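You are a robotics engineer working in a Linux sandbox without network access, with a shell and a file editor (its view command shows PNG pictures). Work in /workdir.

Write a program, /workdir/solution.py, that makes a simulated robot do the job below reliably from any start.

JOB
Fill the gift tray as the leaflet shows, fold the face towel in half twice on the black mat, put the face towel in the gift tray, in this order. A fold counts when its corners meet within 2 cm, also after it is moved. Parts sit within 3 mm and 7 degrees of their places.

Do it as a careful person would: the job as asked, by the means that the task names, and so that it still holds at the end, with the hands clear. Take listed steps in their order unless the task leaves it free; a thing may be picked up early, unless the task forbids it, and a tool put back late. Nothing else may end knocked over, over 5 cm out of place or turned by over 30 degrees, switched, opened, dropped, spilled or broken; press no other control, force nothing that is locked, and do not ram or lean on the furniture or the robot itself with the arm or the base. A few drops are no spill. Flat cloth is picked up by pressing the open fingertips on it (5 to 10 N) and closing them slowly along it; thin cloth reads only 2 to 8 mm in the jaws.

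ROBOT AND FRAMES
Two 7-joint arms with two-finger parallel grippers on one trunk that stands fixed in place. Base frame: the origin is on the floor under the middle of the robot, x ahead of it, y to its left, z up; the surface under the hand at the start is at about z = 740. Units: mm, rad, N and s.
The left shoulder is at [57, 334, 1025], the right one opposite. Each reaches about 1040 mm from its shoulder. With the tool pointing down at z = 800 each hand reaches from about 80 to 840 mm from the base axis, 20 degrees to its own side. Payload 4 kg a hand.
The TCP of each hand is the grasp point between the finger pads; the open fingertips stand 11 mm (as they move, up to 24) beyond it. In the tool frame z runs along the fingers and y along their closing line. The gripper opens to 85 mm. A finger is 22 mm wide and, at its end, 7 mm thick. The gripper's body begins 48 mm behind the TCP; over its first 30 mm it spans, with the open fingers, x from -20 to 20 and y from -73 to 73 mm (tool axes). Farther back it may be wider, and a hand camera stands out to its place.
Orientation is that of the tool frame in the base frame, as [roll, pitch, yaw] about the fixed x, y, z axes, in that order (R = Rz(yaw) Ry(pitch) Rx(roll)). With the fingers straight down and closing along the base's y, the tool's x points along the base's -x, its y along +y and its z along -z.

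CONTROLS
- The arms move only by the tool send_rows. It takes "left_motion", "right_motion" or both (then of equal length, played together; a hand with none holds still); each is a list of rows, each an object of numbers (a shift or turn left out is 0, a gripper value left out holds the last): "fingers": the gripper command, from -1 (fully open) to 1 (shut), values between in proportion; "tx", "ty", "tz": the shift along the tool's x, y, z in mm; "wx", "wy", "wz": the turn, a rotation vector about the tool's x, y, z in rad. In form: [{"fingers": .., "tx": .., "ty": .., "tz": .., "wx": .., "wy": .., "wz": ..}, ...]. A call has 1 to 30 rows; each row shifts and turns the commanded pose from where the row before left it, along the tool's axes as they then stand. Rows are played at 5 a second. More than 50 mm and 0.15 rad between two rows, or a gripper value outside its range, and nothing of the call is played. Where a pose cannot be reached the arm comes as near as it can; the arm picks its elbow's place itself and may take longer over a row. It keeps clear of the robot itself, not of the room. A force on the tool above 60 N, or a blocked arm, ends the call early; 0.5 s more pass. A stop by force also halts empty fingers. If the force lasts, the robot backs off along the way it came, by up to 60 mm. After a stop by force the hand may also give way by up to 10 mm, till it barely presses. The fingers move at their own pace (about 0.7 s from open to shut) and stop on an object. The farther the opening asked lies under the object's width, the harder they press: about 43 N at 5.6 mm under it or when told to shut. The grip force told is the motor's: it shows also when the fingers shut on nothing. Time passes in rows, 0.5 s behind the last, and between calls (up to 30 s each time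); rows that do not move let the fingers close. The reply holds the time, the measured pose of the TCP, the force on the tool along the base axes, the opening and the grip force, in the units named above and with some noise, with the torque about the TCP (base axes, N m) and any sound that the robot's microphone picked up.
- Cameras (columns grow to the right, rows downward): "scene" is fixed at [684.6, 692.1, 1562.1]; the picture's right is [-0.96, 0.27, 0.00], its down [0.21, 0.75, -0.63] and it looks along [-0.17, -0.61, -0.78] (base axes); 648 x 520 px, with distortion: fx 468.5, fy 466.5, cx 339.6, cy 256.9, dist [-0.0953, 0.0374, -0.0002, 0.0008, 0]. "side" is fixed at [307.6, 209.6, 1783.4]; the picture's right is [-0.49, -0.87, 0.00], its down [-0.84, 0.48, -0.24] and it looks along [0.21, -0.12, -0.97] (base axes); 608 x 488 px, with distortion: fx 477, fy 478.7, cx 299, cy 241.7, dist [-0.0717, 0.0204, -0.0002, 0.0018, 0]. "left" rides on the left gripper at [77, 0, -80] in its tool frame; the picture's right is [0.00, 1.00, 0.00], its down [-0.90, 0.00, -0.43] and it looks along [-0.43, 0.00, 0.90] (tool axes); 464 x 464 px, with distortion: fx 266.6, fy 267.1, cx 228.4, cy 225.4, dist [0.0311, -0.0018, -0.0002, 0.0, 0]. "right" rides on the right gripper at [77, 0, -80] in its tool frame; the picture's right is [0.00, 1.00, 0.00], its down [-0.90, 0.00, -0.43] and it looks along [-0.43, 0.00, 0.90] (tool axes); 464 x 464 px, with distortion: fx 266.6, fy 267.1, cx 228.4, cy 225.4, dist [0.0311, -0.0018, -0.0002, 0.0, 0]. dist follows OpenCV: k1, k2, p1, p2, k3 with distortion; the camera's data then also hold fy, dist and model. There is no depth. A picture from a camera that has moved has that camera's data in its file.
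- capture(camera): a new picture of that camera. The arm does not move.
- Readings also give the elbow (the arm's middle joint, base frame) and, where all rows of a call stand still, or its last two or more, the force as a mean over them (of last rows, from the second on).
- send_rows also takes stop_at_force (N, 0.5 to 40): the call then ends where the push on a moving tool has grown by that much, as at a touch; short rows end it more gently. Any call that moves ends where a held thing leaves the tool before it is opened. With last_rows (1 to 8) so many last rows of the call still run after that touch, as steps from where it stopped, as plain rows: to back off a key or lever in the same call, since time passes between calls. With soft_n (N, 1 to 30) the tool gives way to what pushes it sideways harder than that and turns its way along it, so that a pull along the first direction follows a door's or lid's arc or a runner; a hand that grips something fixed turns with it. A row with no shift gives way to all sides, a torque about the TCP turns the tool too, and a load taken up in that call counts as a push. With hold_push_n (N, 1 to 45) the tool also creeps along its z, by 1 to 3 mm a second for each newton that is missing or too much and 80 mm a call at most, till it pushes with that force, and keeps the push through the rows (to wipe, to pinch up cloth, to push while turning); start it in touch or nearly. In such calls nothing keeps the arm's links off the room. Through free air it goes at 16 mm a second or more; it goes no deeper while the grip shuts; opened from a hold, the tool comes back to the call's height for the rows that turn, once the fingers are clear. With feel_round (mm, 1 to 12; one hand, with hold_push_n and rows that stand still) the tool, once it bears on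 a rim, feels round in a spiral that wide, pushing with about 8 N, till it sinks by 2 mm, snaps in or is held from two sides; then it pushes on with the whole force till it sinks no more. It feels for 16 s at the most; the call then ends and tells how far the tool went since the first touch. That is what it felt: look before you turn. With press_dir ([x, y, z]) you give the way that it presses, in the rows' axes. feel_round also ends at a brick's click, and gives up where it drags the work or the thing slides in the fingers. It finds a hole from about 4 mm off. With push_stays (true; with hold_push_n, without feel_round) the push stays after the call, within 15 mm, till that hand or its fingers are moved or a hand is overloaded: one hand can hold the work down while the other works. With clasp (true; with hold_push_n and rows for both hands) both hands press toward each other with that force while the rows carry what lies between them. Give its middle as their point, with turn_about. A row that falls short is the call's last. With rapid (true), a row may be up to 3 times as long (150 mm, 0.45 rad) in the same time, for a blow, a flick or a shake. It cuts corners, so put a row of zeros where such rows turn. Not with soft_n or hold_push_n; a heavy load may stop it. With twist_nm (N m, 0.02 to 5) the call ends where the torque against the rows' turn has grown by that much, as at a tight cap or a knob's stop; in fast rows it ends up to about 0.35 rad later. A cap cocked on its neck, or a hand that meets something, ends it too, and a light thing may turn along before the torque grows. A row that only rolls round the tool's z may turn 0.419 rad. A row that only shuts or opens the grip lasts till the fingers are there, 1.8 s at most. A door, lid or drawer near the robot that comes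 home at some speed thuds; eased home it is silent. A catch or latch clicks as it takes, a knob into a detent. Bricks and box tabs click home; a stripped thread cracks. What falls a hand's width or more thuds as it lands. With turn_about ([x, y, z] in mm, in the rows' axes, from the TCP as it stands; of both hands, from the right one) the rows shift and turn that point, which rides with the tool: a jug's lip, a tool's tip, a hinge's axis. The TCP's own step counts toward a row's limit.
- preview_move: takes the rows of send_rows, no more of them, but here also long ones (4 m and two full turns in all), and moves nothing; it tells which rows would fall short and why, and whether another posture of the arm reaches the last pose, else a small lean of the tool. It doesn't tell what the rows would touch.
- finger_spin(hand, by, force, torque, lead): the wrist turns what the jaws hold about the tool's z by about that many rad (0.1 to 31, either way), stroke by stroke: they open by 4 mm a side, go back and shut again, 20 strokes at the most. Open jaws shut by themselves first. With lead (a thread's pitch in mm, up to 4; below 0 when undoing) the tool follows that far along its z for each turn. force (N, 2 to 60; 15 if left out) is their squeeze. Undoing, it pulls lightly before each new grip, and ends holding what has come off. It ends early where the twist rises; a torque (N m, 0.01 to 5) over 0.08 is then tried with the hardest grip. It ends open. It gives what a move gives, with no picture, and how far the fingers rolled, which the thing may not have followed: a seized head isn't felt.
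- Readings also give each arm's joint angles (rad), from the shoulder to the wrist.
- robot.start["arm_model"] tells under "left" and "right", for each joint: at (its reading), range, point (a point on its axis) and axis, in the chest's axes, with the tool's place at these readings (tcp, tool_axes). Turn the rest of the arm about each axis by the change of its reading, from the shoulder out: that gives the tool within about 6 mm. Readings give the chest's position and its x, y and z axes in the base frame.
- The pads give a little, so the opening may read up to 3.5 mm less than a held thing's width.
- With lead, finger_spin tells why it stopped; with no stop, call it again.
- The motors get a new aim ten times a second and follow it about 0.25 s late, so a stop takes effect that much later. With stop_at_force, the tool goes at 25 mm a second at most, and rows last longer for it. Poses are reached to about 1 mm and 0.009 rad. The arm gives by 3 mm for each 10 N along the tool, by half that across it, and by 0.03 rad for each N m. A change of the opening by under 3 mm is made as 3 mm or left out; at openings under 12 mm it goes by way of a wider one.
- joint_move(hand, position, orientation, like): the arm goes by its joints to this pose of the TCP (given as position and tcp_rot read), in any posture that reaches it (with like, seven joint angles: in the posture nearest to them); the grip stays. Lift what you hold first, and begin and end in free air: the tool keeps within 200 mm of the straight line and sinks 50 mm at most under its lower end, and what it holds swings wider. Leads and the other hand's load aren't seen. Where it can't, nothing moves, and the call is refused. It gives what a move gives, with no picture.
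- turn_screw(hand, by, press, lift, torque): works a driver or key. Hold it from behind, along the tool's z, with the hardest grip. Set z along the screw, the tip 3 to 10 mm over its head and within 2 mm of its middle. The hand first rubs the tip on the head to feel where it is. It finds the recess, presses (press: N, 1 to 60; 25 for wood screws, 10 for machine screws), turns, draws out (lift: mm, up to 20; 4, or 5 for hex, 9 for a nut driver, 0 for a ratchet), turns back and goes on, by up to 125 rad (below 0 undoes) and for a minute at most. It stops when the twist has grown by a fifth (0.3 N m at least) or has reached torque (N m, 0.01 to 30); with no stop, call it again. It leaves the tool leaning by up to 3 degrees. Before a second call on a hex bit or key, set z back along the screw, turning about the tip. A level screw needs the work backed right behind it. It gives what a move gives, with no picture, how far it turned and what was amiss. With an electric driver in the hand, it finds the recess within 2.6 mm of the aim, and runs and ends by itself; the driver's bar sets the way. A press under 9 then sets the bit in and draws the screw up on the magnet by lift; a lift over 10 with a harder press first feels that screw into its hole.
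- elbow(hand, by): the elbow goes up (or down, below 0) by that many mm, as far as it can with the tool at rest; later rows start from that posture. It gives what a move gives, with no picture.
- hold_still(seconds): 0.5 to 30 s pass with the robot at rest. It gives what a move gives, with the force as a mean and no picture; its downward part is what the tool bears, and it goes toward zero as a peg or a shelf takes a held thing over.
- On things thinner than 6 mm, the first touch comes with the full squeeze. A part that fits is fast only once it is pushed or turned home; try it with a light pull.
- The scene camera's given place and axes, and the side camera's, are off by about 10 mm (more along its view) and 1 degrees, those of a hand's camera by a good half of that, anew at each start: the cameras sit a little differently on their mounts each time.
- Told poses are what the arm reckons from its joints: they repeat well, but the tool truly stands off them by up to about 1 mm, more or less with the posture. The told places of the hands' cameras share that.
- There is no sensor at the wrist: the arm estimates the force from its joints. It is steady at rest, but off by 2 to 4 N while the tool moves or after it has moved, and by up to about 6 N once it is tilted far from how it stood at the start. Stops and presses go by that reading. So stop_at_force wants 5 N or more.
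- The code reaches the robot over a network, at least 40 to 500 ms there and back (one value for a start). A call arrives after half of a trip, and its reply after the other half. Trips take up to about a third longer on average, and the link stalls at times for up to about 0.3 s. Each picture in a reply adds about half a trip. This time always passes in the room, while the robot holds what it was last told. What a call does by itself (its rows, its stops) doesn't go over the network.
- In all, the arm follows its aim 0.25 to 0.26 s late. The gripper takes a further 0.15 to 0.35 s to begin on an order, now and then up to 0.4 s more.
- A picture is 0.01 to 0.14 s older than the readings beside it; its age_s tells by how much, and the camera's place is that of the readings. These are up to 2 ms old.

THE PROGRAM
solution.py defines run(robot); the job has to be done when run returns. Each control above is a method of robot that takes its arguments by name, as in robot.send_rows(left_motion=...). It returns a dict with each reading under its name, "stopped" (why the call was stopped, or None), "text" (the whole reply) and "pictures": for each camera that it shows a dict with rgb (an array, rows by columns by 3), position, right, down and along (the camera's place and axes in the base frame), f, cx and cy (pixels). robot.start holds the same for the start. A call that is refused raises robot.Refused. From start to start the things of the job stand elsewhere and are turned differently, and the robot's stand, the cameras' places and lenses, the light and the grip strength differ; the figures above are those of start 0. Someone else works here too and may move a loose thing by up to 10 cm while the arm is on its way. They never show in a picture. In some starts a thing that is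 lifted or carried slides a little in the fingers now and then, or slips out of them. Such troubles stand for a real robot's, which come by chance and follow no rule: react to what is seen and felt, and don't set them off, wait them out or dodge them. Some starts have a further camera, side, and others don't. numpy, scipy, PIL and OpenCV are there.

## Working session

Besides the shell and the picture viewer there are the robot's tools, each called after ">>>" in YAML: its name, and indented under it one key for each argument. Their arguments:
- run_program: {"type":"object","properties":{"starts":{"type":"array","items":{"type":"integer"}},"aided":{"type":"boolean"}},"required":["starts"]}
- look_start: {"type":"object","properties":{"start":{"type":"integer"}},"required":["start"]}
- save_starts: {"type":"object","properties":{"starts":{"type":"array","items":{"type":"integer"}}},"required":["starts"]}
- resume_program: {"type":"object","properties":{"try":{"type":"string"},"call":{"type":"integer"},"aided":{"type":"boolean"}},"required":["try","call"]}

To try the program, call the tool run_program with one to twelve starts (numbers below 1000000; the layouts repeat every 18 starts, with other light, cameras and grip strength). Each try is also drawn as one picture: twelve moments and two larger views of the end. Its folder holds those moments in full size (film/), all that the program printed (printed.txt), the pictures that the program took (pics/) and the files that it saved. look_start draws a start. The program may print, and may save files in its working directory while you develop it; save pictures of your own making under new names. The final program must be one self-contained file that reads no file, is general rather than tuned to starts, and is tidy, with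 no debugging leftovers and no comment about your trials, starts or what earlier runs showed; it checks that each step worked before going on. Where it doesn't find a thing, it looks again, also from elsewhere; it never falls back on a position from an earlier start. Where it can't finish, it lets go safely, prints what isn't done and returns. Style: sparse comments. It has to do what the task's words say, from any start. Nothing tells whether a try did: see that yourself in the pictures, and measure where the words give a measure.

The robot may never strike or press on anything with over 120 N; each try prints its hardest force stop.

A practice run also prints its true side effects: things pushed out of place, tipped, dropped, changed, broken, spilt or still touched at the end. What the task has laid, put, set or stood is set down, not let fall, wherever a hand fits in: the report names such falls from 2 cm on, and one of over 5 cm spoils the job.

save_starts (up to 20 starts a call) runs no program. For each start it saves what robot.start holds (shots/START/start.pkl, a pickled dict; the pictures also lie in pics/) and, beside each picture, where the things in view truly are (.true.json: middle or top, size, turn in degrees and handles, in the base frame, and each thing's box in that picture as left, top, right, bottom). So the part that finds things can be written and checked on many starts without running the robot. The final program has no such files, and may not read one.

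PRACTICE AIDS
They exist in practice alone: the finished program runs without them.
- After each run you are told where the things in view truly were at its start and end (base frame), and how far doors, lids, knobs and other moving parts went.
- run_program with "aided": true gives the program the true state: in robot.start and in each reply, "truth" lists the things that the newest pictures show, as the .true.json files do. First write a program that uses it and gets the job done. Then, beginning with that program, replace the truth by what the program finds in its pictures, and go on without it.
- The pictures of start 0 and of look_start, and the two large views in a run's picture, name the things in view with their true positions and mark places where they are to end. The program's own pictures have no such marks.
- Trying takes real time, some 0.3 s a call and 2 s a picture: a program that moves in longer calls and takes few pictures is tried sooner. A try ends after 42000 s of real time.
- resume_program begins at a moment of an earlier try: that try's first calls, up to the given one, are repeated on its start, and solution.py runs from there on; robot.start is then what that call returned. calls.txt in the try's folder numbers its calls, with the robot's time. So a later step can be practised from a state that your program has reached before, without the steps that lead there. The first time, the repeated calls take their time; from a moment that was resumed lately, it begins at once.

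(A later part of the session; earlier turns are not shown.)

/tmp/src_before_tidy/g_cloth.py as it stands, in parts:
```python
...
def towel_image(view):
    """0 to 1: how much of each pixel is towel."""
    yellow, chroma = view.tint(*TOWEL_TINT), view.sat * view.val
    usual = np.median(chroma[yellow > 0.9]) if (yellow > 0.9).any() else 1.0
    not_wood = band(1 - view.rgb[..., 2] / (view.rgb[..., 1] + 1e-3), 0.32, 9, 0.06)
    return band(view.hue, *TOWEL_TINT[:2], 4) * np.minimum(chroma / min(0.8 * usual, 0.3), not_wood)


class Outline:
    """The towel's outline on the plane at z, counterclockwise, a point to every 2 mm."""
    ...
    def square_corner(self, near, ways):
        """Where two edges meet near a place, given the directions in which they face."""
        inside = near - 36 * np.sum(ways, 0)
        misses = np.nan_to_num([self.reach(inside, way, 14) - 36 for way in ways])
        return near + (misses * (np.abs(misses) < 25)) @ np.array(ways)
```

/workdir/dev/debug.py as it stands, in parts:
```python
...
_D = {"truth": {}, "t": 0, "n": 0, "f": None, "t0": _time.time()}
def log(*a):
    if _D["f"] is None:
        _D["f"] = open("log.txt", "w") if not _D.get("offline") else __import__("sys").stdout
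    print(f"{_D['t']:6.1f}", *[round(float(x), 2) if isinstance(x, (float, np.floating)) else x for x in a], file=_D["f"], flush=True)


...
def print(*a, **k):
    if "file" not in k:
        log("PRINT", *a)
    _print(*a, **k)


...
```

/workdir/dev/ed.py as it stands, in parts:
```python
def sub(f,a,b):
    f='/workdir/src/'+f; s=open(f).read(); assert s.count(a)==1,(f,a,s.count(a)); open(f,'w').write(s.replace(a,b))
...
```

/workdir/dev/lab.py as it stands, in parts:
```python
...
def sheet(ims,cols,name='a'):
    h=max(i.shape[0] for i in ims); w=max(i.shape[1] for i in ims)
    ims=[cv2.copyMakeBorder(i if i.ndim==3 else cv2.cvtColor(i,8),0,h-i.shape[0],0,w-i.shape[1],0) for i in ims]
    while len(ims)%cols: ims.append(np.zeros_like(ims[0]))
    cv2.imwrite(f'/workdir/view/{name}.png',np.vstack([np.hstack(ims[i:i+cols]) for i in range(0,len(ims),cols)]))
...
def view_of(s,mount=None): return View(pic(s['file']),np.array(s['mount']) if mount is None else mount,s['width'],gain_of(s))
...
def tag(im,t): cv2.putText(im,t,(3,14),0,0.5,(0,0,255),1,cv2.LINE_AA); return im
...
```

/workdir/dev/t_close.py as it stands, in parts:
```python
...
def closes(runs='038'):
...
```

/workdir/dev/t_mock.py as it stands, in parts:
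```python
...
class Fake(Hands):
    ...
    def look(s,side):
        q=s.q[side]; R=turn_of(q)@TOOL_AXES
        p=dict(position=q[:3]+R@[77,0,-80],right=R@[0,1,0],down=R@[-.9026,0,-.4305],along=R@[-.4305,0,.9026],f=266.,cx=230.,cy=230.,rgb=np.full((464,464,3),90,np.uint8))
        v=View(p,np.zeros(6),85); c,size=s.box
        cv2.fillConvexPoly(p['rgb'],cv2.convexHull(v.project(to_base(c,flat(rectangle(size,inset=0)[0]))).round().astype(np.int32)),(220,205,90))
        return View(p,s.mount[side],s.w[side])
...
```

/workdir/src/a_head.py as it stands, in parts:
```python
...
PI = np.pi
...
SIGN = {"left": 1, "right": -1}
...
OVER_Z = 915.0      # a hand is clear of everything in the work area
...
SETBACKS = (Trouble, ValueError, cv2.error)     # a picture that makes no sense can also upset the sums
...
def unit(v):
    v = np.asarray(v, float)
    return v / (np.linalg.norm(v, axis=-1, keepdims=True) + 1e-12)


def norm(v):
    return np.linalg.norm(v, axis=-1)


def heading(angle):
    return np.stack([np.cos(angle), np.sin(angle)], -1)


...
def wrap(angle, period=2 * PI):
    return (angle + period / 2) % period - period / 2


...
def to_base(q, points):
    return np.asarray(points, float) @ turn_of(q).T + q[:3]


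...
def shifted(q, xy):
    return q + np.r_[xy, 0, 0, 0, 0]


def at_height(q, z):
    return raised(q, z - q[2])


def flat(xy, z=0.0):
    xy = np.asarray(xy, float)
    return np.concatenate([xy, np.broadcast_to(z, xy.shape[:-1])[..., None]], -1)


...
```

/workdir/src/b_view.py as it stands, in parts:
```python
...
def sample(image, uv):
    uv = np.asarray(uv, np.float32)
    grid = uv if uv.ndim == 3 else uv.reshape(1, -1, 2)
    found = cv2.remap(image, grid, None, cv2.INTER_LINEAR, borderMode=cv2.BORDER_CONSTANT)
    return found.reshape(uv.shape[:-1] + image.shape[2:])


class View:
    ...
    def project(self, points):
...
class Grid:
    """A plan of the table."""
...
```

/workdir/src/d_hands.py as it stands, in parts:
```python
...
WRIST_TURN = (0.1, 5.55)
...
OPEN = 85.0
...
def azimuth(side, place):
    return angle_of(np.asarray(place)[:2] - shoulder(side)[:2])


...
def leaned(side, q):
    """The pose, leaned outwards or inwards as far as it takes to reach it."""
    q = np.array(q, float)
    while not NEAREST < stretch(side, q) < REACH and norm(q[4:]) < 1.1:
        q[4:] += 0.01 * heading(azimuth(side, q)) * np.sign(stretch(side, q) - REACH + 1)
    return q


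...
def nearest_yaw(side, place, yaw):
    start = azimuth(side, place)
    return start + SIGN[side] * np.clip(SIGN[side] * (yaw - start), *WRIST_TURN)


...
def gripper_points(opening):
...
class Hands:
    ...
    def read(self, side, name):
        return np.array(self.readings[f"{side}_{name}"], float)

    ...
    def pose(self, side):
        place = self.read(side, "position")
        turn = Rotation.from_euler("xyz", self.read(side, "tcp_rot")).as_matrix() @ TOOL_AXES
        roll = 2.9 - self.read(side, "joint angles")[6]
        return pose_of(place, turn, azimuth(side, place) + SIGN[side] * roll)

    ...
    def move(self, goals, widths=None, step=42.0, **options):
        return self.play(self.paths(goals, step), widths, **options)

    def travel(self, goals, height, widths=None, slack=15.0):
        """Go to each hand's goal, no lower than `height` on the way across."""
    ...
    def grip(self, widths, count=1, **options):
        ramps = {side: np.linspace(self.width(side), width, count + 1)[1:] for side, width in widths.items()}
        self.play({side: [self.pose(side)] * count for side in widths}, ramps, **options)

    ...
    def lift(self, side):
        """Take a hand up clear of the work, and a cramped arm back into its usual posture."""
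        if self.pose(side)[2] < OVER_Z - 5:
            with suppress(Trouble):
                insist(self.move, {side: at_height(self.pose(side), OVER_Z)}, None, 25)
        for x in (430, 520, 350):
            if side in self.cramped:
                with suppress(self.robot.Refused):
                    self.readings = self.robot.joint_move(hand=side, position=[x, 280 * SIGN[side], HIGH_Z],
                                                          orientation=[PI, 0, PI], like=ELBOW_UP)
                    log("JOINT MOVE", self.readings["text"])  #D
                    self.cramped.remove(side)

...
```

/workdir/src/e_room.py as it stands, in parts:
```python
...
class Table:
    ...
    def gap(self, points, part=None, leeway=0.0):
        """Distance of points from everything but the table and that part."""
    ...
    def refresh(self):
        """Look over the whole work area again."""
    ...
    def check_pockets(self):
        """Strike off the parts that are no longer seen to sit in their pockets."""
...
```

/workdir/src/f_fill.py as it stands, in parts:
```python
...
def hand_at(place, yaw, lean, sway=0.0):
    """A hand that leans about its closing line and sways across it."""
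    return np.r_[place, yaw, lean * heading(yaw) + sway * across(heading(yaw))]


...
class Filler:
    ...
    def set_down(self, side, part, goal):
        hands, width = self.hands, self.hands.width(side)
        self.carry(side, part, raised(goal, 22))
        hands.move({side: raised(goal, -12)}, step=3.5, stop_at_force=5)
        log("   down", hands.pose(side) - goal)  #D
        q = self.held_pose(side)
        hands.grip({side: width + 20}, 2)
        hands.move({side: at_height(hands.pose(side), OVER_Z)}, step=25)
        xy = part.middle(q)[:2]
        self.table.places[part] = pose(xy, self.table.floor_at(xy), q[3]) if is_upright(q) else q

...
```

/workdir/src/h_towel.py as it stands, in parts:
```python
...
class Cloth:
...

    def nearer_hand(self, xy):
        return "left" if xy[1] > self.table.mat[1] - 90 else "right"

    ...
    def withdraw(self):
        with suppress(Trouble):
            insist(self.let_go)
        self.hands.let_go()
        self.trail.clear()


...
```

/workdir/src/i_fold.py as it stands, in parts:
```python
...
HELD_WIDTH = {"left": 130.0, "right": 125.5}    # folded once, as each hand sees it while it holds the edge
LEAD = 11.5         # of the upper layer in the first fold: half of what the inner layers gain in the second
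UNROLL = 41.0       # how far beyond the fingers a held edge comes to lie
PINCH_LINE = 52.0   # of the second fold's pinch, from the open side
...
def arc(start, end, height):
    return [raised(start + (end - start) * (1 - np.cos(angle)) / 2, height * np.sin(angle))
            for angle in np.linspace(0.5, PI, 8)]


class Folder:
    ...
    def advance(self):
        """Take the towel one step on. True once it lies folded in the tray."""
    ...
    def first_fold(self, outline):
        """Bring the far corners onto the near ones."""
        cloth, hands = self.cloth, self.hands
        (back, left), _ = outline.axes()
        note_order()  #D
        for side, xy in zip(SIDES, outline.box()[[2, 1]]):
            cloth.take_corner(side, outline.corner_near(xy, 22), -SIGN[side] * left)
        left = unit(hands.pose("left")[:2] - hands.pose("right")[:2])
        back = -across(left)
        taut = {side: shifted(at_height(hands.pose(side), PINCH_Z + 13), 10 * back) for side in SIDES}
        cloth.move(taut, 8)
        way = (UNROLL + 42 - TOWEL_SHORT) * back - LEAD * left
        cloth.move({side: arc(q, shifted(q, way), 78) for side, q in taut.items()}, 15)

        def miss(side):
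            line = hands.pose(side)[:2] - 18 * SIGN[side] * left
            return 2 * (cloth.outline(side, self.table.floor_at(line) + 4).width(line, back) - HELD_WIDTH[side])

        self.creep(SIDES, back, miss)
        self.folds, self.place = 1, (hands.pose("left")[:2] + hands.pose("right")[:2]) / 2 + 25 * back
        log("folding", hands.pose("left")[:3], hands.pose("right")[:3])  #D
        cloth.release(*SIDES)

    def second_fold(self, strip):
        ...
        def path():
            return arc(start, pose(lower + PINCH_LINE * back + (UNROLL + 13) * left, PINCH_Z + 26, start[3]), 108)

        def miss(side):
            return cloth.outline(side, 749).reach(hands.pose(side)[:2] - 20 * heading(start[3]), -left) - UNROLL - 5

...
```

```bash
cd /workdir && cut -c1-230 runs/040_start103/log.txt | grep -v "stances\|sits\|sighting" | head -48; grep " left " runs/040_start103/moves.txt | sed 's/miss.* j \[/j [/; s/  */ /g' | cut -c1-170 | sed -n 7,18p
```

```text
 422.8 tray [ 566.77 -150.38  771.5     5.42   -0.      0.01] 0.91 err [-0.2 -1.4  0.5] 0.6
 438.2 examine serum bottle [873.09 430.32] 0.59 [855.81 423.83 756.4    1.96  -1.45  -0.67] err [-1.1  0.8  1.3] tilt 90
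 438.2 relay serum bottle 188.59 ('left', array([864.81, 433.71, 772.04,   3.57,   0.79,   0.09]), np.float64(-0.0))
 465.4 measure left serum bottle 0.52 0.59 0.52 [855.01 423.3  755.48   1.96  -1.55  -0.69] err [-2.  -0.3 -3.8] tilt 90
 465.4    preview every row is in reach
 475.9    took 28.1 37.0
 483.2    down [-0.07  0.26 -1.88  0.    0.    0.01]
 492.2 TEXT left hand out of reach, approached as far as the arm can: row 19 (row 19: joint 6, 7 at its end (1 is at the shoulder); short by 11.0 mm and 0.122 rad)
 492.2 PRINT serum bottle: the left hand fell short of its aim
 492.2 JOINT MOVE t: 502.8
left_position: [430.0, 279.9, 1060.2]
left_tcp_rot: [-3.14, 0.004, 3.14]
left_ft_force: [0.5, 0.6, -0.4]
left_torque: [-0.03, 0.09, 0.03]
left_grip_width: 85.2
left_grip_force: 0.1
left_joint angles: [-0.058, 0.166, -0.225, 1.634, 0.037, 1.342, 2.971]
left_elbow: [128.0, 339.0, 1440.2]
right_position: [489.5, -194.2, 1059.9]
right_tcp_rot: [-3.142, 0.0, 3.14]
right_ft_force: [-0.4, -2.0, -0.2]
right_torque: [0.09, -0.06, 0.1]
right_grip_width: 85.2
right_grip_force: 0.0
right_joint angles: [-0.202, 0.45, -0.806, 1.375, 0.323, 1.45, 2.548]
right_elbow: [234.1, -372.8, 1405.0]
chest position: [-0.0, -0.0, 1024.7]
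chest axes: [[1.0, 0.0, 0.0], [0.0, 1.0, 0.0], [0.0, 0.0, 1.0]]
 504.3 tray [ 566.73 -150.46  771.5     5.42   -0.      0.01] 0.88 err [-0.3 -1.5  0.5] 0.6
 520.5 examine serum bottle [443.62  63.19] 0.64 [419.69  57.57 757.96   1.96  -1.48  -0.51] err [0.3 0.6 2. ] tilt 90
 520.5 relay serum bottle 53.77 ('left', array([459.54,  71.35, 768.95,   0.33,  -0.86,  -0.3 ]), np.float64(1.570836519211884))
 543.3 measure left serum bottle 0.72 0.59 0.71 [419.27  57.07 758.31   1.96  -1.49  -0.52] err [-0.2  0.3  2.1] tilt 90
 543.3    preview every row is in reach
 554.1    took 27.5 37.5
 563.3    down [ 0.15 -0.6   0.15 -0.    0.   -0.  ]
 570.5 tray [ 567.04 -150.48  771.5     5.42   -0.      0.01] 0.93 err [ 0.  -1.5  0.5] 0.6
 586.9 examine serum bottle [461.95  65.84] 0.66 [462.7   69.08 743.15  -0.     0.     0.01] err [0.7 0.7 0.2] tilt 0
 612.6 measure right serum bottle 0.81 0.64 0.77 [462.21  67.71 742.    -0.     0.    -0.  ] err [ 0.2 -0.3 -1. ] tilt 0
 623.3    took 27.5 36.9
 624.8 STOP stopped in row 4 (right hand): the held thing left the tool; the commanded pose is now the measured one
 624.8 PRINT serum bottle: it slipped out of the fingers
 628.1 tray [ 566.63 -150.31  771.5     5.42   -0.      0.01] 0.89 err [-0.4 -1.3  0.5] 0.6
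 643.6 examine serum bottle [484.25  82.4 ] 0.63 [472.01  69.   759.67   2.36  -0.96  -1.29] err [0.6 0.5 2.2] tilt 90
 643.6 relay serum bottle 57.83 ('left', array([496.8 , 102.41, 768.88,   0.93,  -0.55,  -0.75]), np.float64(1.606060868316532))
 668.3 measure left serum bottle 0.72 0.63 0.73 [471.47  68.56 760.18   2.36  -0.96  -1.29] err [ 0.2 -0.   2.6] tilt 90
 668.3    preview every row is in reach
 679.6    took 27.5 36.9
 686.3    down [-0.18 -0.12  2.    0.    0.   -0.  ]
15 468.5 left [863.9 432.2 808.1 3.57 0.79 0.09] j [-0.138, 1.031, -0.01, 1.293, -0.276, 0.028, -0.023] elbow [417.0, 385.0, 1241.0] {} 
16 471.2 left [863.8 432.2 768.2 3.57 0.79 0.09] j [-0.155, 1.103, -0.042, 1.286, -0.262, -0.04, -0.014] elbow [430.0, 393.1, 1214.9] {'stop_at_force': 7} 
17 472.2 left [863.5 433.5 768.4 3.57 0.78 0.08] j [-0.168, 1.105, -0.056, 1.283, -0.255, -0.033, -0.009] elbow [429.1, 398.1, 1213.9] {} 
18 473.3 left [863.5 433.5 768.3 3.57 0.78 0.09] j [-0.164, 1.105, -0.052, 1.283, -0.257, -0.033, -0.01] elbow [430.0, 396.9, 1214.0] {} 
19 474.4 left [863.7 433.5 768. 3.57 0.79 0.09] j [-0.155, 1.105, -0.042, 1.29, -0.26, -0.052, -0.012] elbow [430.0, 394.0, 1214.1] {} 
20 475.9 left [864.1 433.1 768. 3.57 0.79 0.09] j [-0.168, 1.107, -0.059, 1.29, -0.253, -0.054, -0.007] elbow [429.9, 398.0, 1214.1] {} 
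21 480.7 left [427.2 62.6 793.4 3.57 0.78 0.08] j [1.199, 0.777, 0.147, 2.271, -1.269, -0.654, -0.234] elbow [172.0, 56.0, 1323.8] {} 
22 483.2 left [428.4 62.7 771.5 3.58 0.79 0.09] j [1.196, 0.852, 0.134, 2.257, -1.225, -0.688, -0.318] elbow [180.9, 37.2, 1301.0] {'stop_at_force': 5} stopped in row 10 
23 484.9 left [428.3 62.8 771.3 3.58 0.79 0.09] j [1.196, 0.852, 0.133, 2.257, -1.225, -0.688, -0.318] elbow [180.9, 37.2, 1301.0] {} 
24 487.0 left [427.7 63.6 914.7 3.58 0.79 0.09] j [1.232, 0.429, 0.178, 2.215, -1.773, -0.665, 0.431] elbow [124.0, 166.0, 1407.0] {} 
25 492.2 left [ 471. 207.6 1007.4 1.61 0.35 0.03] j [-0.347, 1.23, -2.162, 1.897, -1.751, -2.047, 3.065] elbow [426.2, 479.1, 1170.1] {} 
26 504.3 left [ 506. 320.8 1079.6 0.08 -0.01 0. ] j [-0.105, 0.335, -0.18, 1.349, 0.059, 1.468, 2.993] elbow [196.0, 349.8, 1422.1] {} 
```

```bash
cd /workdir && cat > /tmp/e8.py <<'EOF'
exec(open('/workdir/dev/ed.py').read())
sub('d_hands.py','''        for x in (430, 520, 350):
''','''        if self.read(side, "joint angles")[5] < 0:      # the wrist is bent the wrong way
            self.cramped.add(side)
        for x in (430, 520, 350):
''')
sub('f_fill.py','''        hands.grip({side: width + 20}, 2)
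        hands.move({side: at_height(hands.pose(side), OVER_Z)}, step=25)
''','''        hands.grip({side: width + 20}, 2)
        hands.lift(side)
''')
EOF
python /tmp/e8.py; cat dev/t_close.py; python dev/t_close.py 038 0
```

```text
exec(open('/workdir/dev/lab.py').read())
import re
def closes(runs='038'):
    for f in sorted(glob.glob(f'/workdir/runs/{runs}_*/log.txt')):
        run=f.split('/')[-2]; S=None; got=[]
        for l in open(f):
            if ' CLOSE ' in l:
                S=S or shots(run); t=float(l.split()[0]); got.append([s for s in S if s['t']<=t+0.01 and s['side']=='right'][-1])
            elif ' PACKET ' in l and got:
                t=float(l.split()[0]); got.append([s for s in S if s['t']<=t+0.01 and s['side']=='right'][-1])
                yield run,t,got,np.array([list(map(int,m.split())) for m in re.findall(r'\((-?\d+ -?\d+ -?\d+)\)',l)]),int(l.split()[-1]); got=[]
if __name__=='__main__':
    ims=[]; size=int(os.environ.get('SZ',230)); ks=list(map(int,sys.argv[2]))
    C=sorted(closes(sys.argv[1]),key=lambda c:-c[4])
    if len(sys.argv)>3: C=[C[int(i)] for i in sys.argv[3:]]
    for run,t,got,rel,mx in C:
      for k in ks:
        s=got[k]; v=view_of(s); P=np.array(s['truth']['face towel']['own_corners']); c=P.mean(0)
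        uv=v.project(c); n=110*v.lens[0,0]/((c-v.eye)@v.axes[2]); f=size/n
        M=np.array([[-f,0,size/2+f*uv[0]],[0,-f,size*(0.65 if k==0 else 0.5)+f*uv[1]]])
        im=cv2.warpAffine(cv2.imread(s['file']),M,(size,size),flags=cv2.INTER_CUBIC)
        for p in v.project(P): cv2.circle(im,tuple(np.round(M@np.r_[p,1]).astype(int)),1,(255,0,0),-1)
        ims.append(tag(im,f"{run[-2:]} {t:.0f} ={mx}"))
    sheet(ims,int(os.environ.get('COLS',8)))
```

View /workdir/view/a.png

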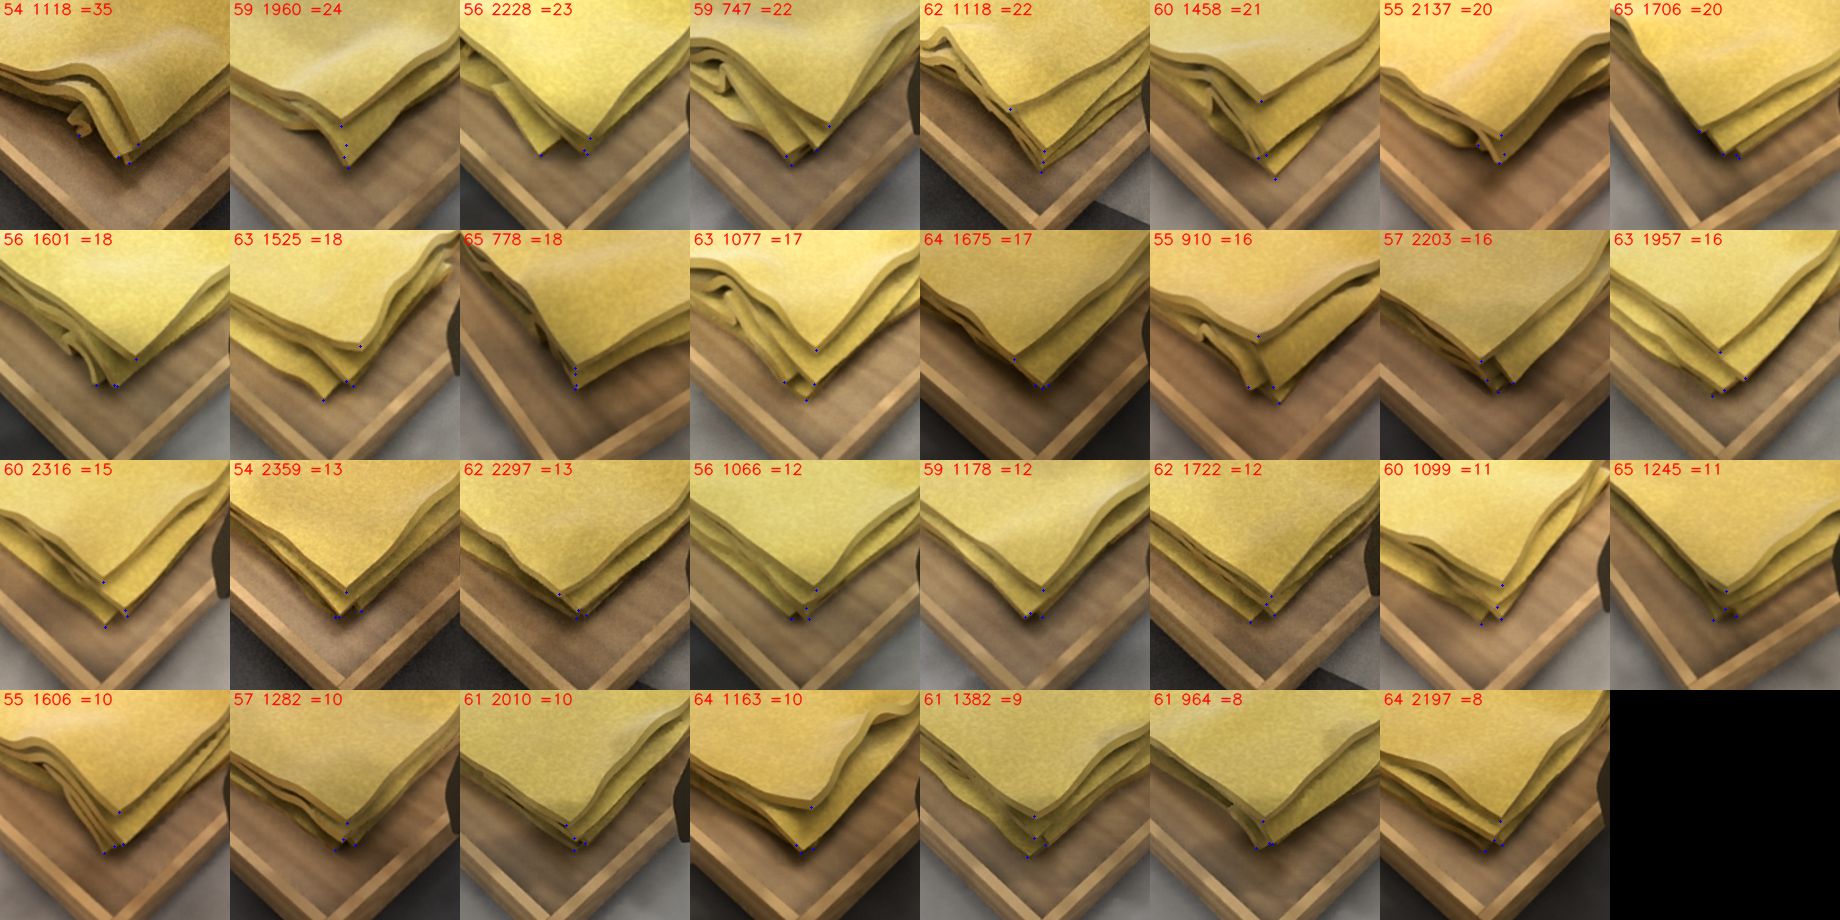

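```bash
cd /workdir && python dev/cyc.py 038 | cut -c1-200; SZ=200 python dev/t_close.py 038 2
```

```text
54 1004.8 364/122/128   7, -9  -5,-19 | 181/128/132   5,-10  -5, -7  -2, -6 =11 | 38/73/10 w16.3>15.2>14.1 | 165/137/129   1,-32  -7,-32   4,-35 =35 REJ
54 1390.7 356/127/122 -12,  1   4, -5 | 180/137/130 -15,  0 -20, -5 -25, 13 =28 REJ
54 1955.3 359/124/125   5, -1   5,-11 | 182/131/nan   5, -2   4,-11  -4,  2 =14 REJ
54 2245.9 362/124/126   6,-12  -4,-16 | 181/126/131   4,-11  -5,-10  -1, -4 =12 | 38/73/10 w14.8>13.3>11.8 | 174/134/126   9, -9  -3, -6   4, -4 =13 bay-19 P5
55  811.2 359/130/125  -7,  1   2,-10 | 181/130/128  -7,  1   2, -7  -3,  6 =14 | 31/73/10 w13.7>13.2>12.3 | 177/129/129  -7, 14   2,  6   3, 16 =16 bay-17 P5
55 1198.5 368/126/132  13,-15 -13,-19 REJ
55 1507.9 367/125/128   3,-11  -2,-15 | 182/127/129   4, -9   1,-10   4, -3 =10 | 38/81/10 w14.3>14.0>12.3 | 173/125/132   4, -3   6, -7  10,  0 =10 bay-18
55 2044.3 365/125/127   7, -9   0,-16 | 179/130/131   9, -7   4, -9   6, -5 =11 | 38/73/10 w15.7>15.1>12.3 | 170/128/131  -7, 11 -13, -8 -12, -8 =20 bay-22
56  955.9 362/126/128   4,-10  -8,-12 | 184/127/130   1,-10  -1,-10   3, -3 =10 | 38/81/10 w16.0>15.2>13.7 | 178/131/132   4, -8   4, -6  11, -6 =12 bay-18 P5
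56 1493.6 365/125/126   2, -9  -3,-15 | 183/125/126   2, -9   0,-10   4, -1 =10 | 38/73/10 w15.6>14.0>13.3 | 171/126/130   5, -7   2,-11   9,-16 =18 bay-21
56 2116.9 365/126/125   9,-11  -3,-21 | 179/129/131  10,-11   1, -8   2, -7 =14 | 31/73/10 w16.0>14.8>14.0 | 176/134/135  15,-17  11,-17  12,-19 =23 bay-15
57 1044.3 359/131/129  -9, -5 -21,-13 REJ
57 1147.5 363/127/127   8, -8  -6,-11
57 1183.7 354/127/125   8, -8  -6, -6 | 181/129/129   5, -6  -5, -6  -4,  4 =13 | 38/73/10 w14.3>13.2>12.1 | 176/131/129   7, -7  -1, -5   3, -4 =10 bay-18 P5
57 1644.2 363/126/126   7, -8  -2,-13 | 216/123/173   4, -4  10, -3 -69,175 =195 REJ
57 2100.8 358/126/126   3,  0  13,-11 | 182/133/132  -3,  1   6, -6 -11,  6 =21 | 31/73/10 w14.3>13.6>12.3 | 180/133/132  -2,  5   6, -5  -4,  7 =16 bay-18
59  644.9 362/125/128   0, -9  -2,-15 | 183/128/128   0, -9   5,-11   5, -4 =12 | 38/81/10 w17.3>15.5>13.3 | 175/133/133  -1,  3  10, -7  18, -8 =22 bay-12 P5
59 1076.1 364/127/127   0, -9  -4,-17 | 182/129/129   0, -8  -7, -8  -4, -3 =11 | 38/73/10 w16.9>13.7>12.2 | 178/131/130   0, -8  -8, -5   3, -5 =12 bay-23
59 1639.3 363/126/132  10,-11 -10,-20 REJ
59 1857.4 361/123/125   4,-10   1,-10 | 183/130/128   2, -7  -2,-12  -6,  0 =12 | 31/73/10 w16.6>13.3>10.8 | 180/130/127 -10, -8 -17,-17 -13,-10 =24 bay-15
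60  990.9 363/125/125   5, -8  -1,-11 | 182/130/128   4, -7  -1, -9  -3,  0 =10 | 38/73/10 w14.8>13.2>11.6 | 176/130/126   5, -8   5, -5  10, -4 =11 bay-6 P5
60 1348.2 361/123/125   1, -3  -1, -1 | 182/128/123  -1, -1   0, -7  -2, 11 =18 | 31/73/10 w15.2>13.6>12.4 | 175/127/125  -1, 11   1,  7  10, 19 =21 bay-19
60 1916.3 368/126/126  11,-12  -4,-16 | 178/125/130  10,-12  -2, -4   2, -4 =16 SLIP
60 2205.5 364/123/124   2, -7   2,-12 | 181/129/130   2, -6  -1, -9  -2,  3 =12 | 38/81/10 w15.2>14.8>12.8 | 178/129/134   9, -6   8, -5   8,  9 =15 bay-16
61  858.7 361/127/127   7, -6  -4,-13 | 184/126/128   5, -6   0,-10  -1,  3 =13 | 31/73/10 w14.4>13.2>12.7 | 169/131/133   6, -6   2, -7   0, -4 =8 bay-13 P5
61 1272.9 364/125/128   3,-14  -7,-14 | 183/126/128   3,-11  -1,-12   3, -2 =12 | 38/81/10 w15.3>14.8>14.0 | 172/133/133   9, -4   6,  0   8,  3 =9 bay-18
61 1901.2 359/126/124   6, -5  -2, -8 | 182/130/130   0, -5  -6,-12  -6, -2 =13 | 38/73/10 w15.5>13.6>13.2 | 179/131/130   3, -4  -1,  0  -3,  4 =10 bay-14
62 1009.2 365/124/130   3,-11  -4,-12 | 178/126/128   3, -7   3, -6   2,  9 =16 | 38/81/10 w16.8>14.0>13.2 | 174/132/132   2,  1   4,  2   2, 22 =22 bay-12 P5
62 1621.1 365/125/130   7,-10  -5,-14 | 184/128/131   4,-10   2,-13   3, -4 =13 | 38/73/10 w15.2>13.2>12.4 | 179/131/135   8, -8   6, -5   9, -5 =12 bay-18
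62 2196.3 363/126/124   8, -3   2, -8 | 182/131/125   3, -3   1, -6  -5,  6 =13 | 31/73/10 w14.8>13.2>12.8 | 179/132/128   1, -5  -2, -3  -7,  4 =13 bay-23
63  971.0 363/126/124  -1, -6   3,-10 | 184/130/129  -4, -6   1,-10  -4,  3 =14 | 38/73/10 w14.8>13.2>12.0 | 172/129/131  -3, 11   5, -1  13,  5 =17 bay-19 P5
63 1417.2 365/125/126  10,-10   2,-15 | 181/131/133   8, -9   5, -8   1, -4 =12 | 31/73/10 w14.4>13.9>13.2 | 177/135/134  14, -8  10, -6  16, -8 =18 bay-9
63 1843.9 363/123/125   3, -5   3, -7 | 183/128/130   1, -1   7,-10   0,  4 =16 | 38/81/10 w16.3>14.8>11.5 | 179/128/136   3, -5  12,-10  12,  6 =16 bay-18
63 2285.7 367/123/129   2,-14  -4,-14 | 182/128/130   3,-13   2,-13   7,-10 =14 | 38/73/10 w14.8>13.7>12.0
64 1059.2 362/126/128   0, -9  -2,-11 | 183/133/130  -2, -8 -10,-15 -11, -4 =18 | 31/73/10 w15.1>13.3>12.2 | 180/133/128   3, -9  -6, -7   4, -5 =10 bay-11 P5
64 1566.0 360/127/126   1, -5  -1, -3 | 182/133/126  -4, -4 -11, -7 -14,  8 =16 | 38/81/10 w16.9>15.5>13.0 | 178/130/133   1, -7  -6, -8  -7,  8 =17 bay-21
64 1930.3 364/125/131   6,-10 -12,-18 REJ
64 2089.9 361/124/130   3, -9  -6,-13 | 184/126/130   0, -9  -6,-11  -4, -4 =13 | 38/73/10 w15.5>13.7>13.0 | 180/131/128   5, -6   0, -4   6, -3 =8 bay-7
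65  677.7 364/123/126   2,-10  -3,-18 | 181/128/131   2,-10  -5, -7  -2, -3 =10 | 38/81/10 w14.3>13.9>13.9 | 169/133/132  -4, -6  -8,-12  -9,-15 =18 bay-17 P5
65 1143.1 363/126/125   5,-12  -2,-14 | 183/130/130   5,-11  -2,-10  -2, -7 =12 | 38/73/10 w13.6>13.3>13.3 | 174/132/135   9, -7   4, -4   4, -4 =11 bay-16
65 1598.2 360/126/123   2, -4  -2, -8 | 182/130/128  -1, -4  -7, -6  -9,  8 =14 | 31/73/10 w15.3>13.6>13.6 | 178/133/130  -2, -5  -9, -1 -14, 12 =20 bay-21
strip 41 median [[4.0, -9.0], [-2.0, -13.0]] sd [[4.9, 3.9], [5.5, 4.4]]
mat 36 median [[2.5, -7.0], [-0.5, -9.0], [-2.0, -1.5]] sd [[4.7, 3.7], [5.6, 2.7], [12.5, 29.3]]
tray 31 median [[3.0, -6.0], [2.0, -5.0], [4.0, -4.0]] sd [[5.8, 8.6], [7.1, 7.0], [8.4, 11.4]]
```

View /workdir/view/a.png

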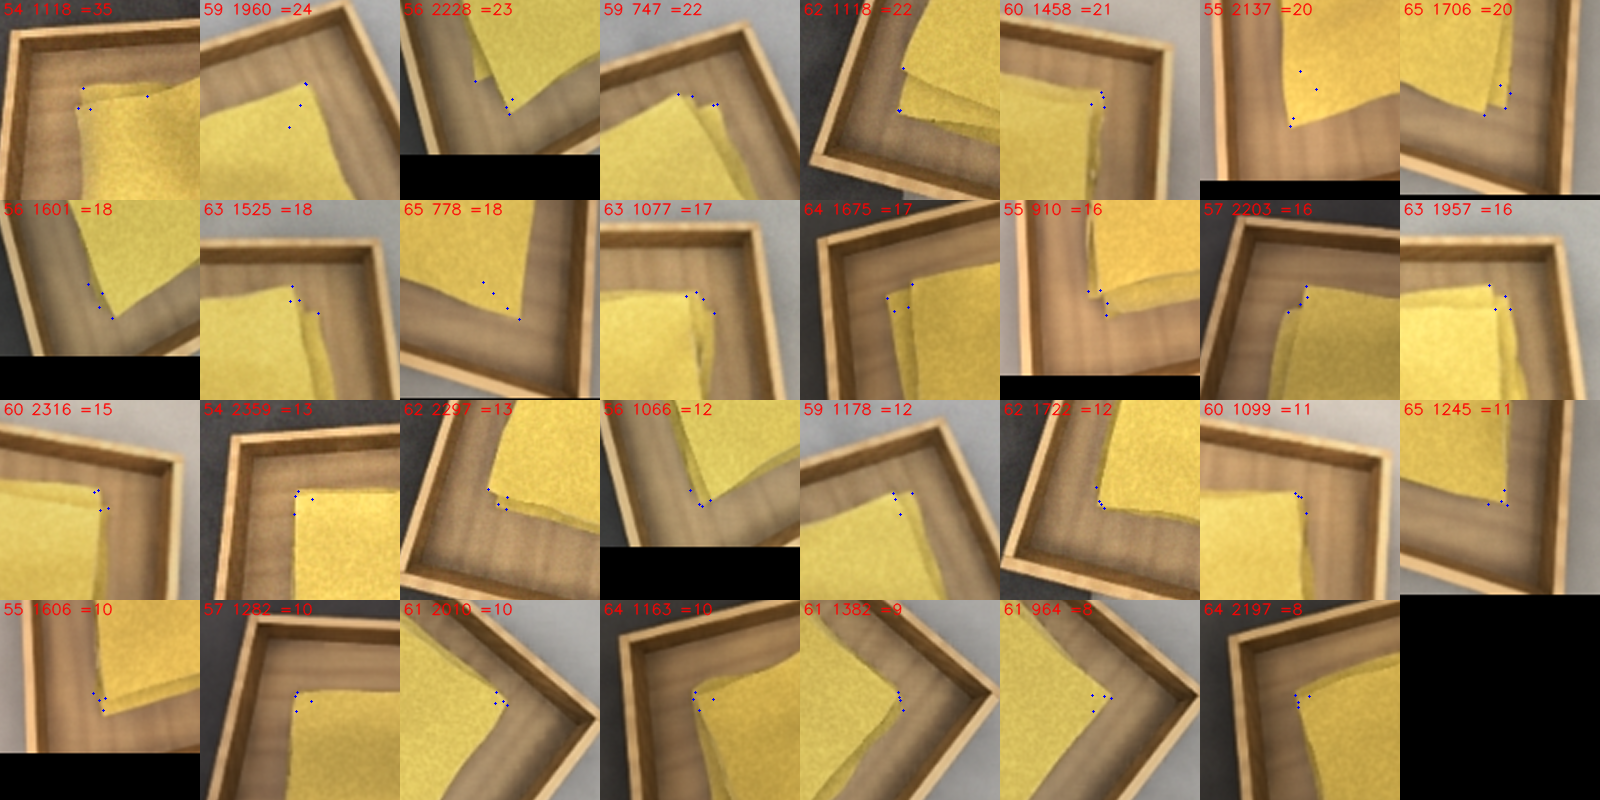

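```bash
cd /workdir && cat > dev/t_kink.py <<'EOF'
__name__='x'
exec(open('/workdir/dev/t_close.py').read())
def frame(got):
    s=got[-1]; T=s['truth']; o=Outline(view_of(s),s['hand'][:2],758); c=np.array(T['face towel']['own_corners']).mean(0)[:2]
    box=o.box(); i=norm(box-c).argmin(); a,b=box[(i+1)%4]-box[i],box[i-1]-box[i]
    back,left=(unit(a),unit(b)) if norm(a)<norm(b) else (unit(b),unit(a))
    return o.square_corner(box[i],(-left,-back)),left,back
ims=[]
for run,t,got,rel,mx in sorted(closes(sys.argv[1]),key=lambda c:-c[4]):
    corner,left,back=frame(got); v=view_of(got[0])
    g=Grid((-20,-25),(100,45),0.5); uv=v.project(flat(corner+g.xy@[left,back],756))
    shade=np.log(sample(v.rgb[...,1],uv)+0.05); mask=cv2.erode(cv2.morphologyEx((sample(towel_image(v)*v.clear,uv)>0.5).astype(np.uint8),cv2.MORPH_CLOSE,np.ones((9,9))),np.ones((5,5)))
    gv,gu=np.gradient(cv2.GaussianBlur(shade,(0,0),1.5),0.5)
    zone=(g.xy[...,0]>20)&(g.xy[...,0]<85)&(g.xy[...,1]<g.xy[...,0]-18)&(mask>0)
    kink=np.maximum(np.abs(gu)-0.35*np.abs(gv)-0.012,0)*zone
    im=(np.clip(sample(v.rgb,uv)[...,::-1],0,1)*255).astype(np.uint8); im[...,0]=np.maximum(im[...,0],np.clip(kink*8000,0,255))
    ims.append(tag(im[::-1].copy(),f'{mx} k{kink.sum()/4:.1f}')); print(mx,round(kink.sum()/4,1),end=' | ')
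sheet(ims,6)
EOF
python dev/t_kink.py 038
```

```text
35 22.2 | 24 1.9 | 23 1.8 | 22 14.5 | 22 2.0 | 21 14.1 | 20 2.3 | 20 0.1 | 18 3.2 | 18 0.4 | 18 1.1 | 17 10.6 | 17 0.1 | 16 4.0 | 16 0.3 | 16 0.8 | 15 1.7 | 13 0.5 | 13 0.8 | 12 0.3 | 12 0.1 | 12 0.4 | 11 2.1 | 11 0.2 | 10 7.0 | 10 0.6 | 10 0.4 | 10 0.5 | 9 1.6 | 8 1.6 | 8 0.4 | 
```

View /workdir/view/a.png

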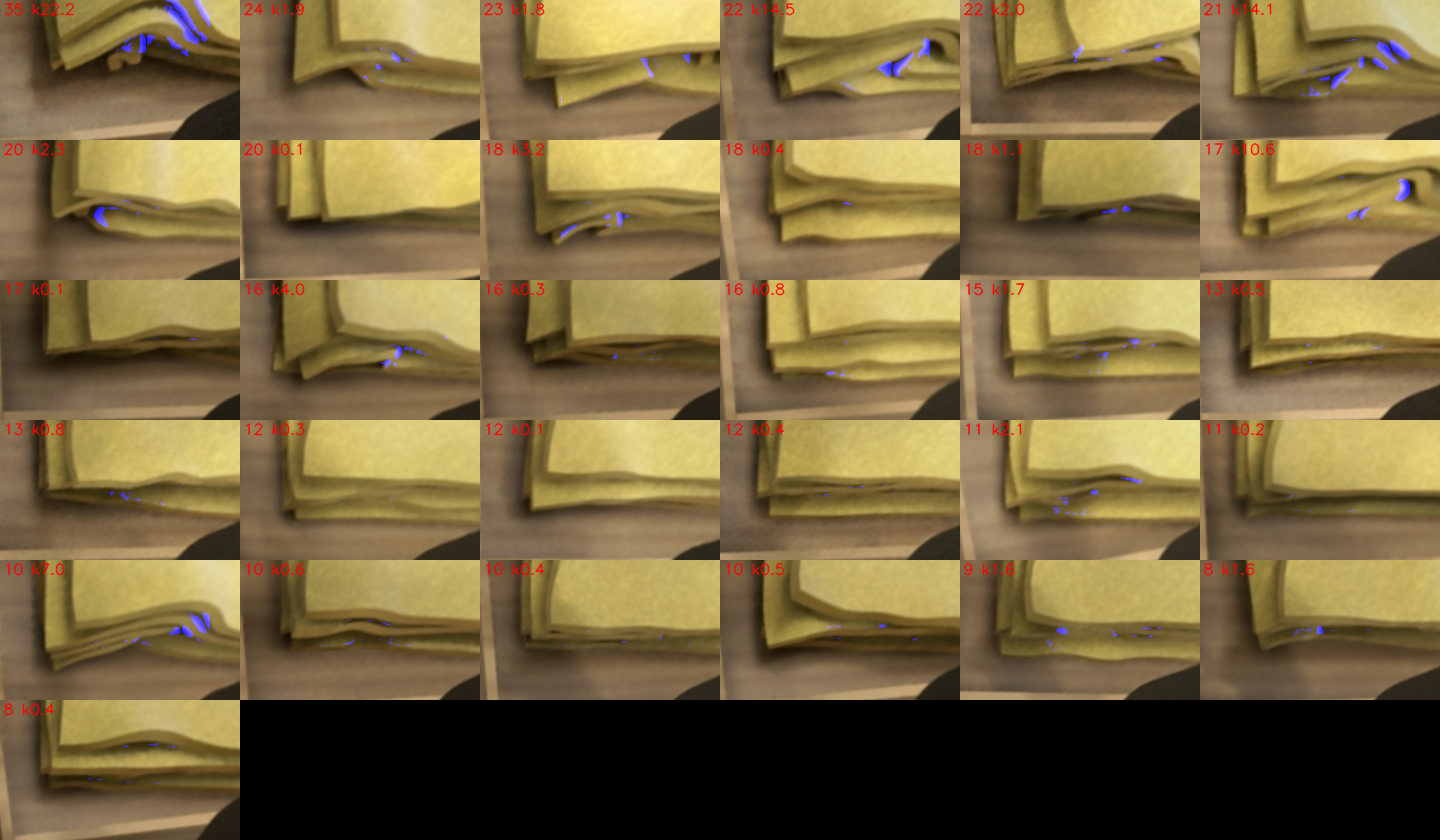

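```bash
cd /workdir && cat > /tmp/e9.py <<'EOF'
exec(open('/workdir/dev/ed.py').read())
sub('i_fold.py','''UNROLL = 41.0 ''','''SLACK = 0.0
UNROLL = 41.0 ''')
sub('i_fold.py','arc(q, shifted(q, way), 78)','arc(q, shifted(q, way - SIGN[side] * SLACK * left), 78)')
sub('i_fold.py','(UNROLL + 13) * left','(UNROLL + 13 - 0.8 * SLACK) * left')
sub('i_fold.py','- UNROLL - 5','- UNROLL - 5 + 0.8 * SLACK')
sub('i_fold.py','LEAD = 11.5','LEAD = 11.0')
sub('h_towel.py','''    def nearer_hand(self, xy):''','''    def peep(self, point, yaw):
        """The right hand's view of a point from low down, looking in that direction."""
        near = azimuth("right", point) - np.mean(WRIST_TURN)
        yaw = nearest_yaw("right", point, near + wrap(yaw - near))
        poses = [leaned("right", hand_at(point + flat(-(15 + 0.8 * rise) * heading(yaw), 49 + rise), yaw, lean))
                 for lean in (0.2, 0, -0.2) for rise in (0, 15, 30, 60)]
        q = max(poses, key=lambda q: min(self.table.gap(to_base(q, gripper_points(OPEN))).min(), 8))
        self.hands.travel({"right": q}, OVER_Z, {"right": OPEN}, 80)
        return self.hands.look("right")

    def nearer_hand(self, xy):''')
EOF
python /tmp/e9.py; cat > dev/x_cycle.py <<'EOF'

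import os as _os
START = int(_os.getcwd().split("start")[-1]) if "start" in _os.getcwd() else 0
VARIANTS = [6.0, 11.0]
CYCLES, CAP = 5, 1150


def _finish(self):
    global SLACK
    self.table.refresh()
    self.table.cloth = np.zeros((0, 2))
    t0, cycle = _D["t"], 0
    while cycle < CYCLES and (_D["t"] < t0 + CAP or self.folds) and _D["t"] < min(t0 + CAP + 300, 2300):
        SLACK = VARIANTS[(START + cycle) % len(VARIANTS)]
        log("SLACK", SLACK)
        try:
            if self.advance():
                log("DONE variant", (START + cycle) % len(VARIANTS))
                if cycle == 0:
                    self.table.check_pockets()
                    log("POCKETS", len(self.table.filled))
                cycle, self.folds = cycle + 1, 0
        except SETBACKS as trouble:
            print("face towel:", repr(trouble) if not isinstance(trouble, Trouble) else trouble)
            self.cloth.withdraw()


Folder.finish = _finish
_put = Folder.put_in_tray


def _put_in_tray(self, packet):
    _put(self, packet)
    if self.regripped:
        return
    hands, bay = self.hands, self.bay()
    for k, (turn, xy) in enumerate(((-PI / 4, (-80, 58)), (-PI / 2, (-55, 60)), (0, (-82, 45)))):
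        self.cloth.peep(to_base(bay, (*xy, 10)), bay[3] + turn)
        log("CLOSE", k, hands.pose("right"))


Folder.put_in_tray = _put_in_tray
EOF
dev/mk.sh dev/x_cycle.py; python dev/t_mock.py | tail -1; cat >> /tmp/tm.py <<'EOF'
EOF
(cat dev/t_mock.py; echo '    f.cloth.peep(to_base(f.bay(),(-55,60,10)),f.bay()[3]-PI/2); print("PEEP",h.pose("right"))') > /tmp/tm.py; python /tmp/tm.py | grep PEEP; cat dev/cyc.py
```

```text
3.0 True [ 591.48 -304.49 1010.     -0.05    0.      0.  ]
PEEP [ 616.52 -362.    804.     -4.57   -0.03    0.2 ]
PEEP [ 624.32 -252.28  804.     -3.57   -0.18    0.08]
PEEP [ 536.21 -186.44  804.     -2.57   -0.17   -0.11]
PEEP [ 433.2  -225.    804.     -1.57    0.     -0.2 ]
PEEP [ 409.99 -332.52  804.     -0.57    0.17   -0.11]
PEEP [ 448.43 -437.75  864.     -5.72    0.17    0.11]
PEEP [ 595.35 -386.5   804.     -4.85    0.03    0.2 ]
import re,glob,sys,json,numpy as np
run=sys.argv[1]; M=[];T=[];S=[]
tri=lambda l:np.array([list(map(int,m.split())) for m in re.findall(r'\((-?\d+ -?\d+ -?\d+)\)',l)])
f2=lambda a:' '.join('%3d,%3d'%tuple(p[:2]) for p in a)
def dims(l):
    m=re.search(r'\] ([\d.nan]+) \[(.*?)\]',l); return '%.0f/%s'%(float(m[1]),'/'.join('%.0f'%float(x) for x in m[2].split()))
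for f in sorted(glob.glob(f'/workdir/runs/{run}_*/log.txt')):
    s=f.split('start')[-1].split('/')[0]; row='';laid=False
    for l in open(f):
        if ' STRIP ' in l:
            if row: print(row)
            a=tri(l); S.append(a); row=f"{s} {l.split()[0]:>6} {dims(l)} {f2(a)}"; laid=False
        elif '   laid' in l: laid=True
        elif 'pinch right' in l: w=re.search(r' w (\S+)',l)[1]
        elif '   lifted' in l: row+=f" | {'/'.join(str(int(x)) for x in eval(l[l.index('{'):]).values())} w{w}>{l.split()[2]}"
        elif 'hanging' in l: row+=f">{l.split()[2]}"
        elif ' PACKET ' in l:
            a=tri(l); (T if laid else M).append(a); row+=f" | {dims(l)} {f2(a)} ={l.split()[-1]}"
        elif 'out of bay' in l: row+=f" bay{float(l.split()[4]):.0f}"
        elif 'corners do not meet' in l or 'hangs over' in l: row+=' REJ'
        elif 'face towel: it slipped' in l and row and 'bay' not in row and 'REJ' not in row: row+=' SLIP'
        elif 'POCKETS' in l: row+=' P'+l.split()[-1]
    if row: print(row)
for n,a in (('strip',S),('mat',M),('tray',T)):
    a=np.array(a); print(n,len(a),'median',np.median(a,0)[:,:2].tolist(),'sd',a.std(0)[:,:2].round(1).tolist())
```

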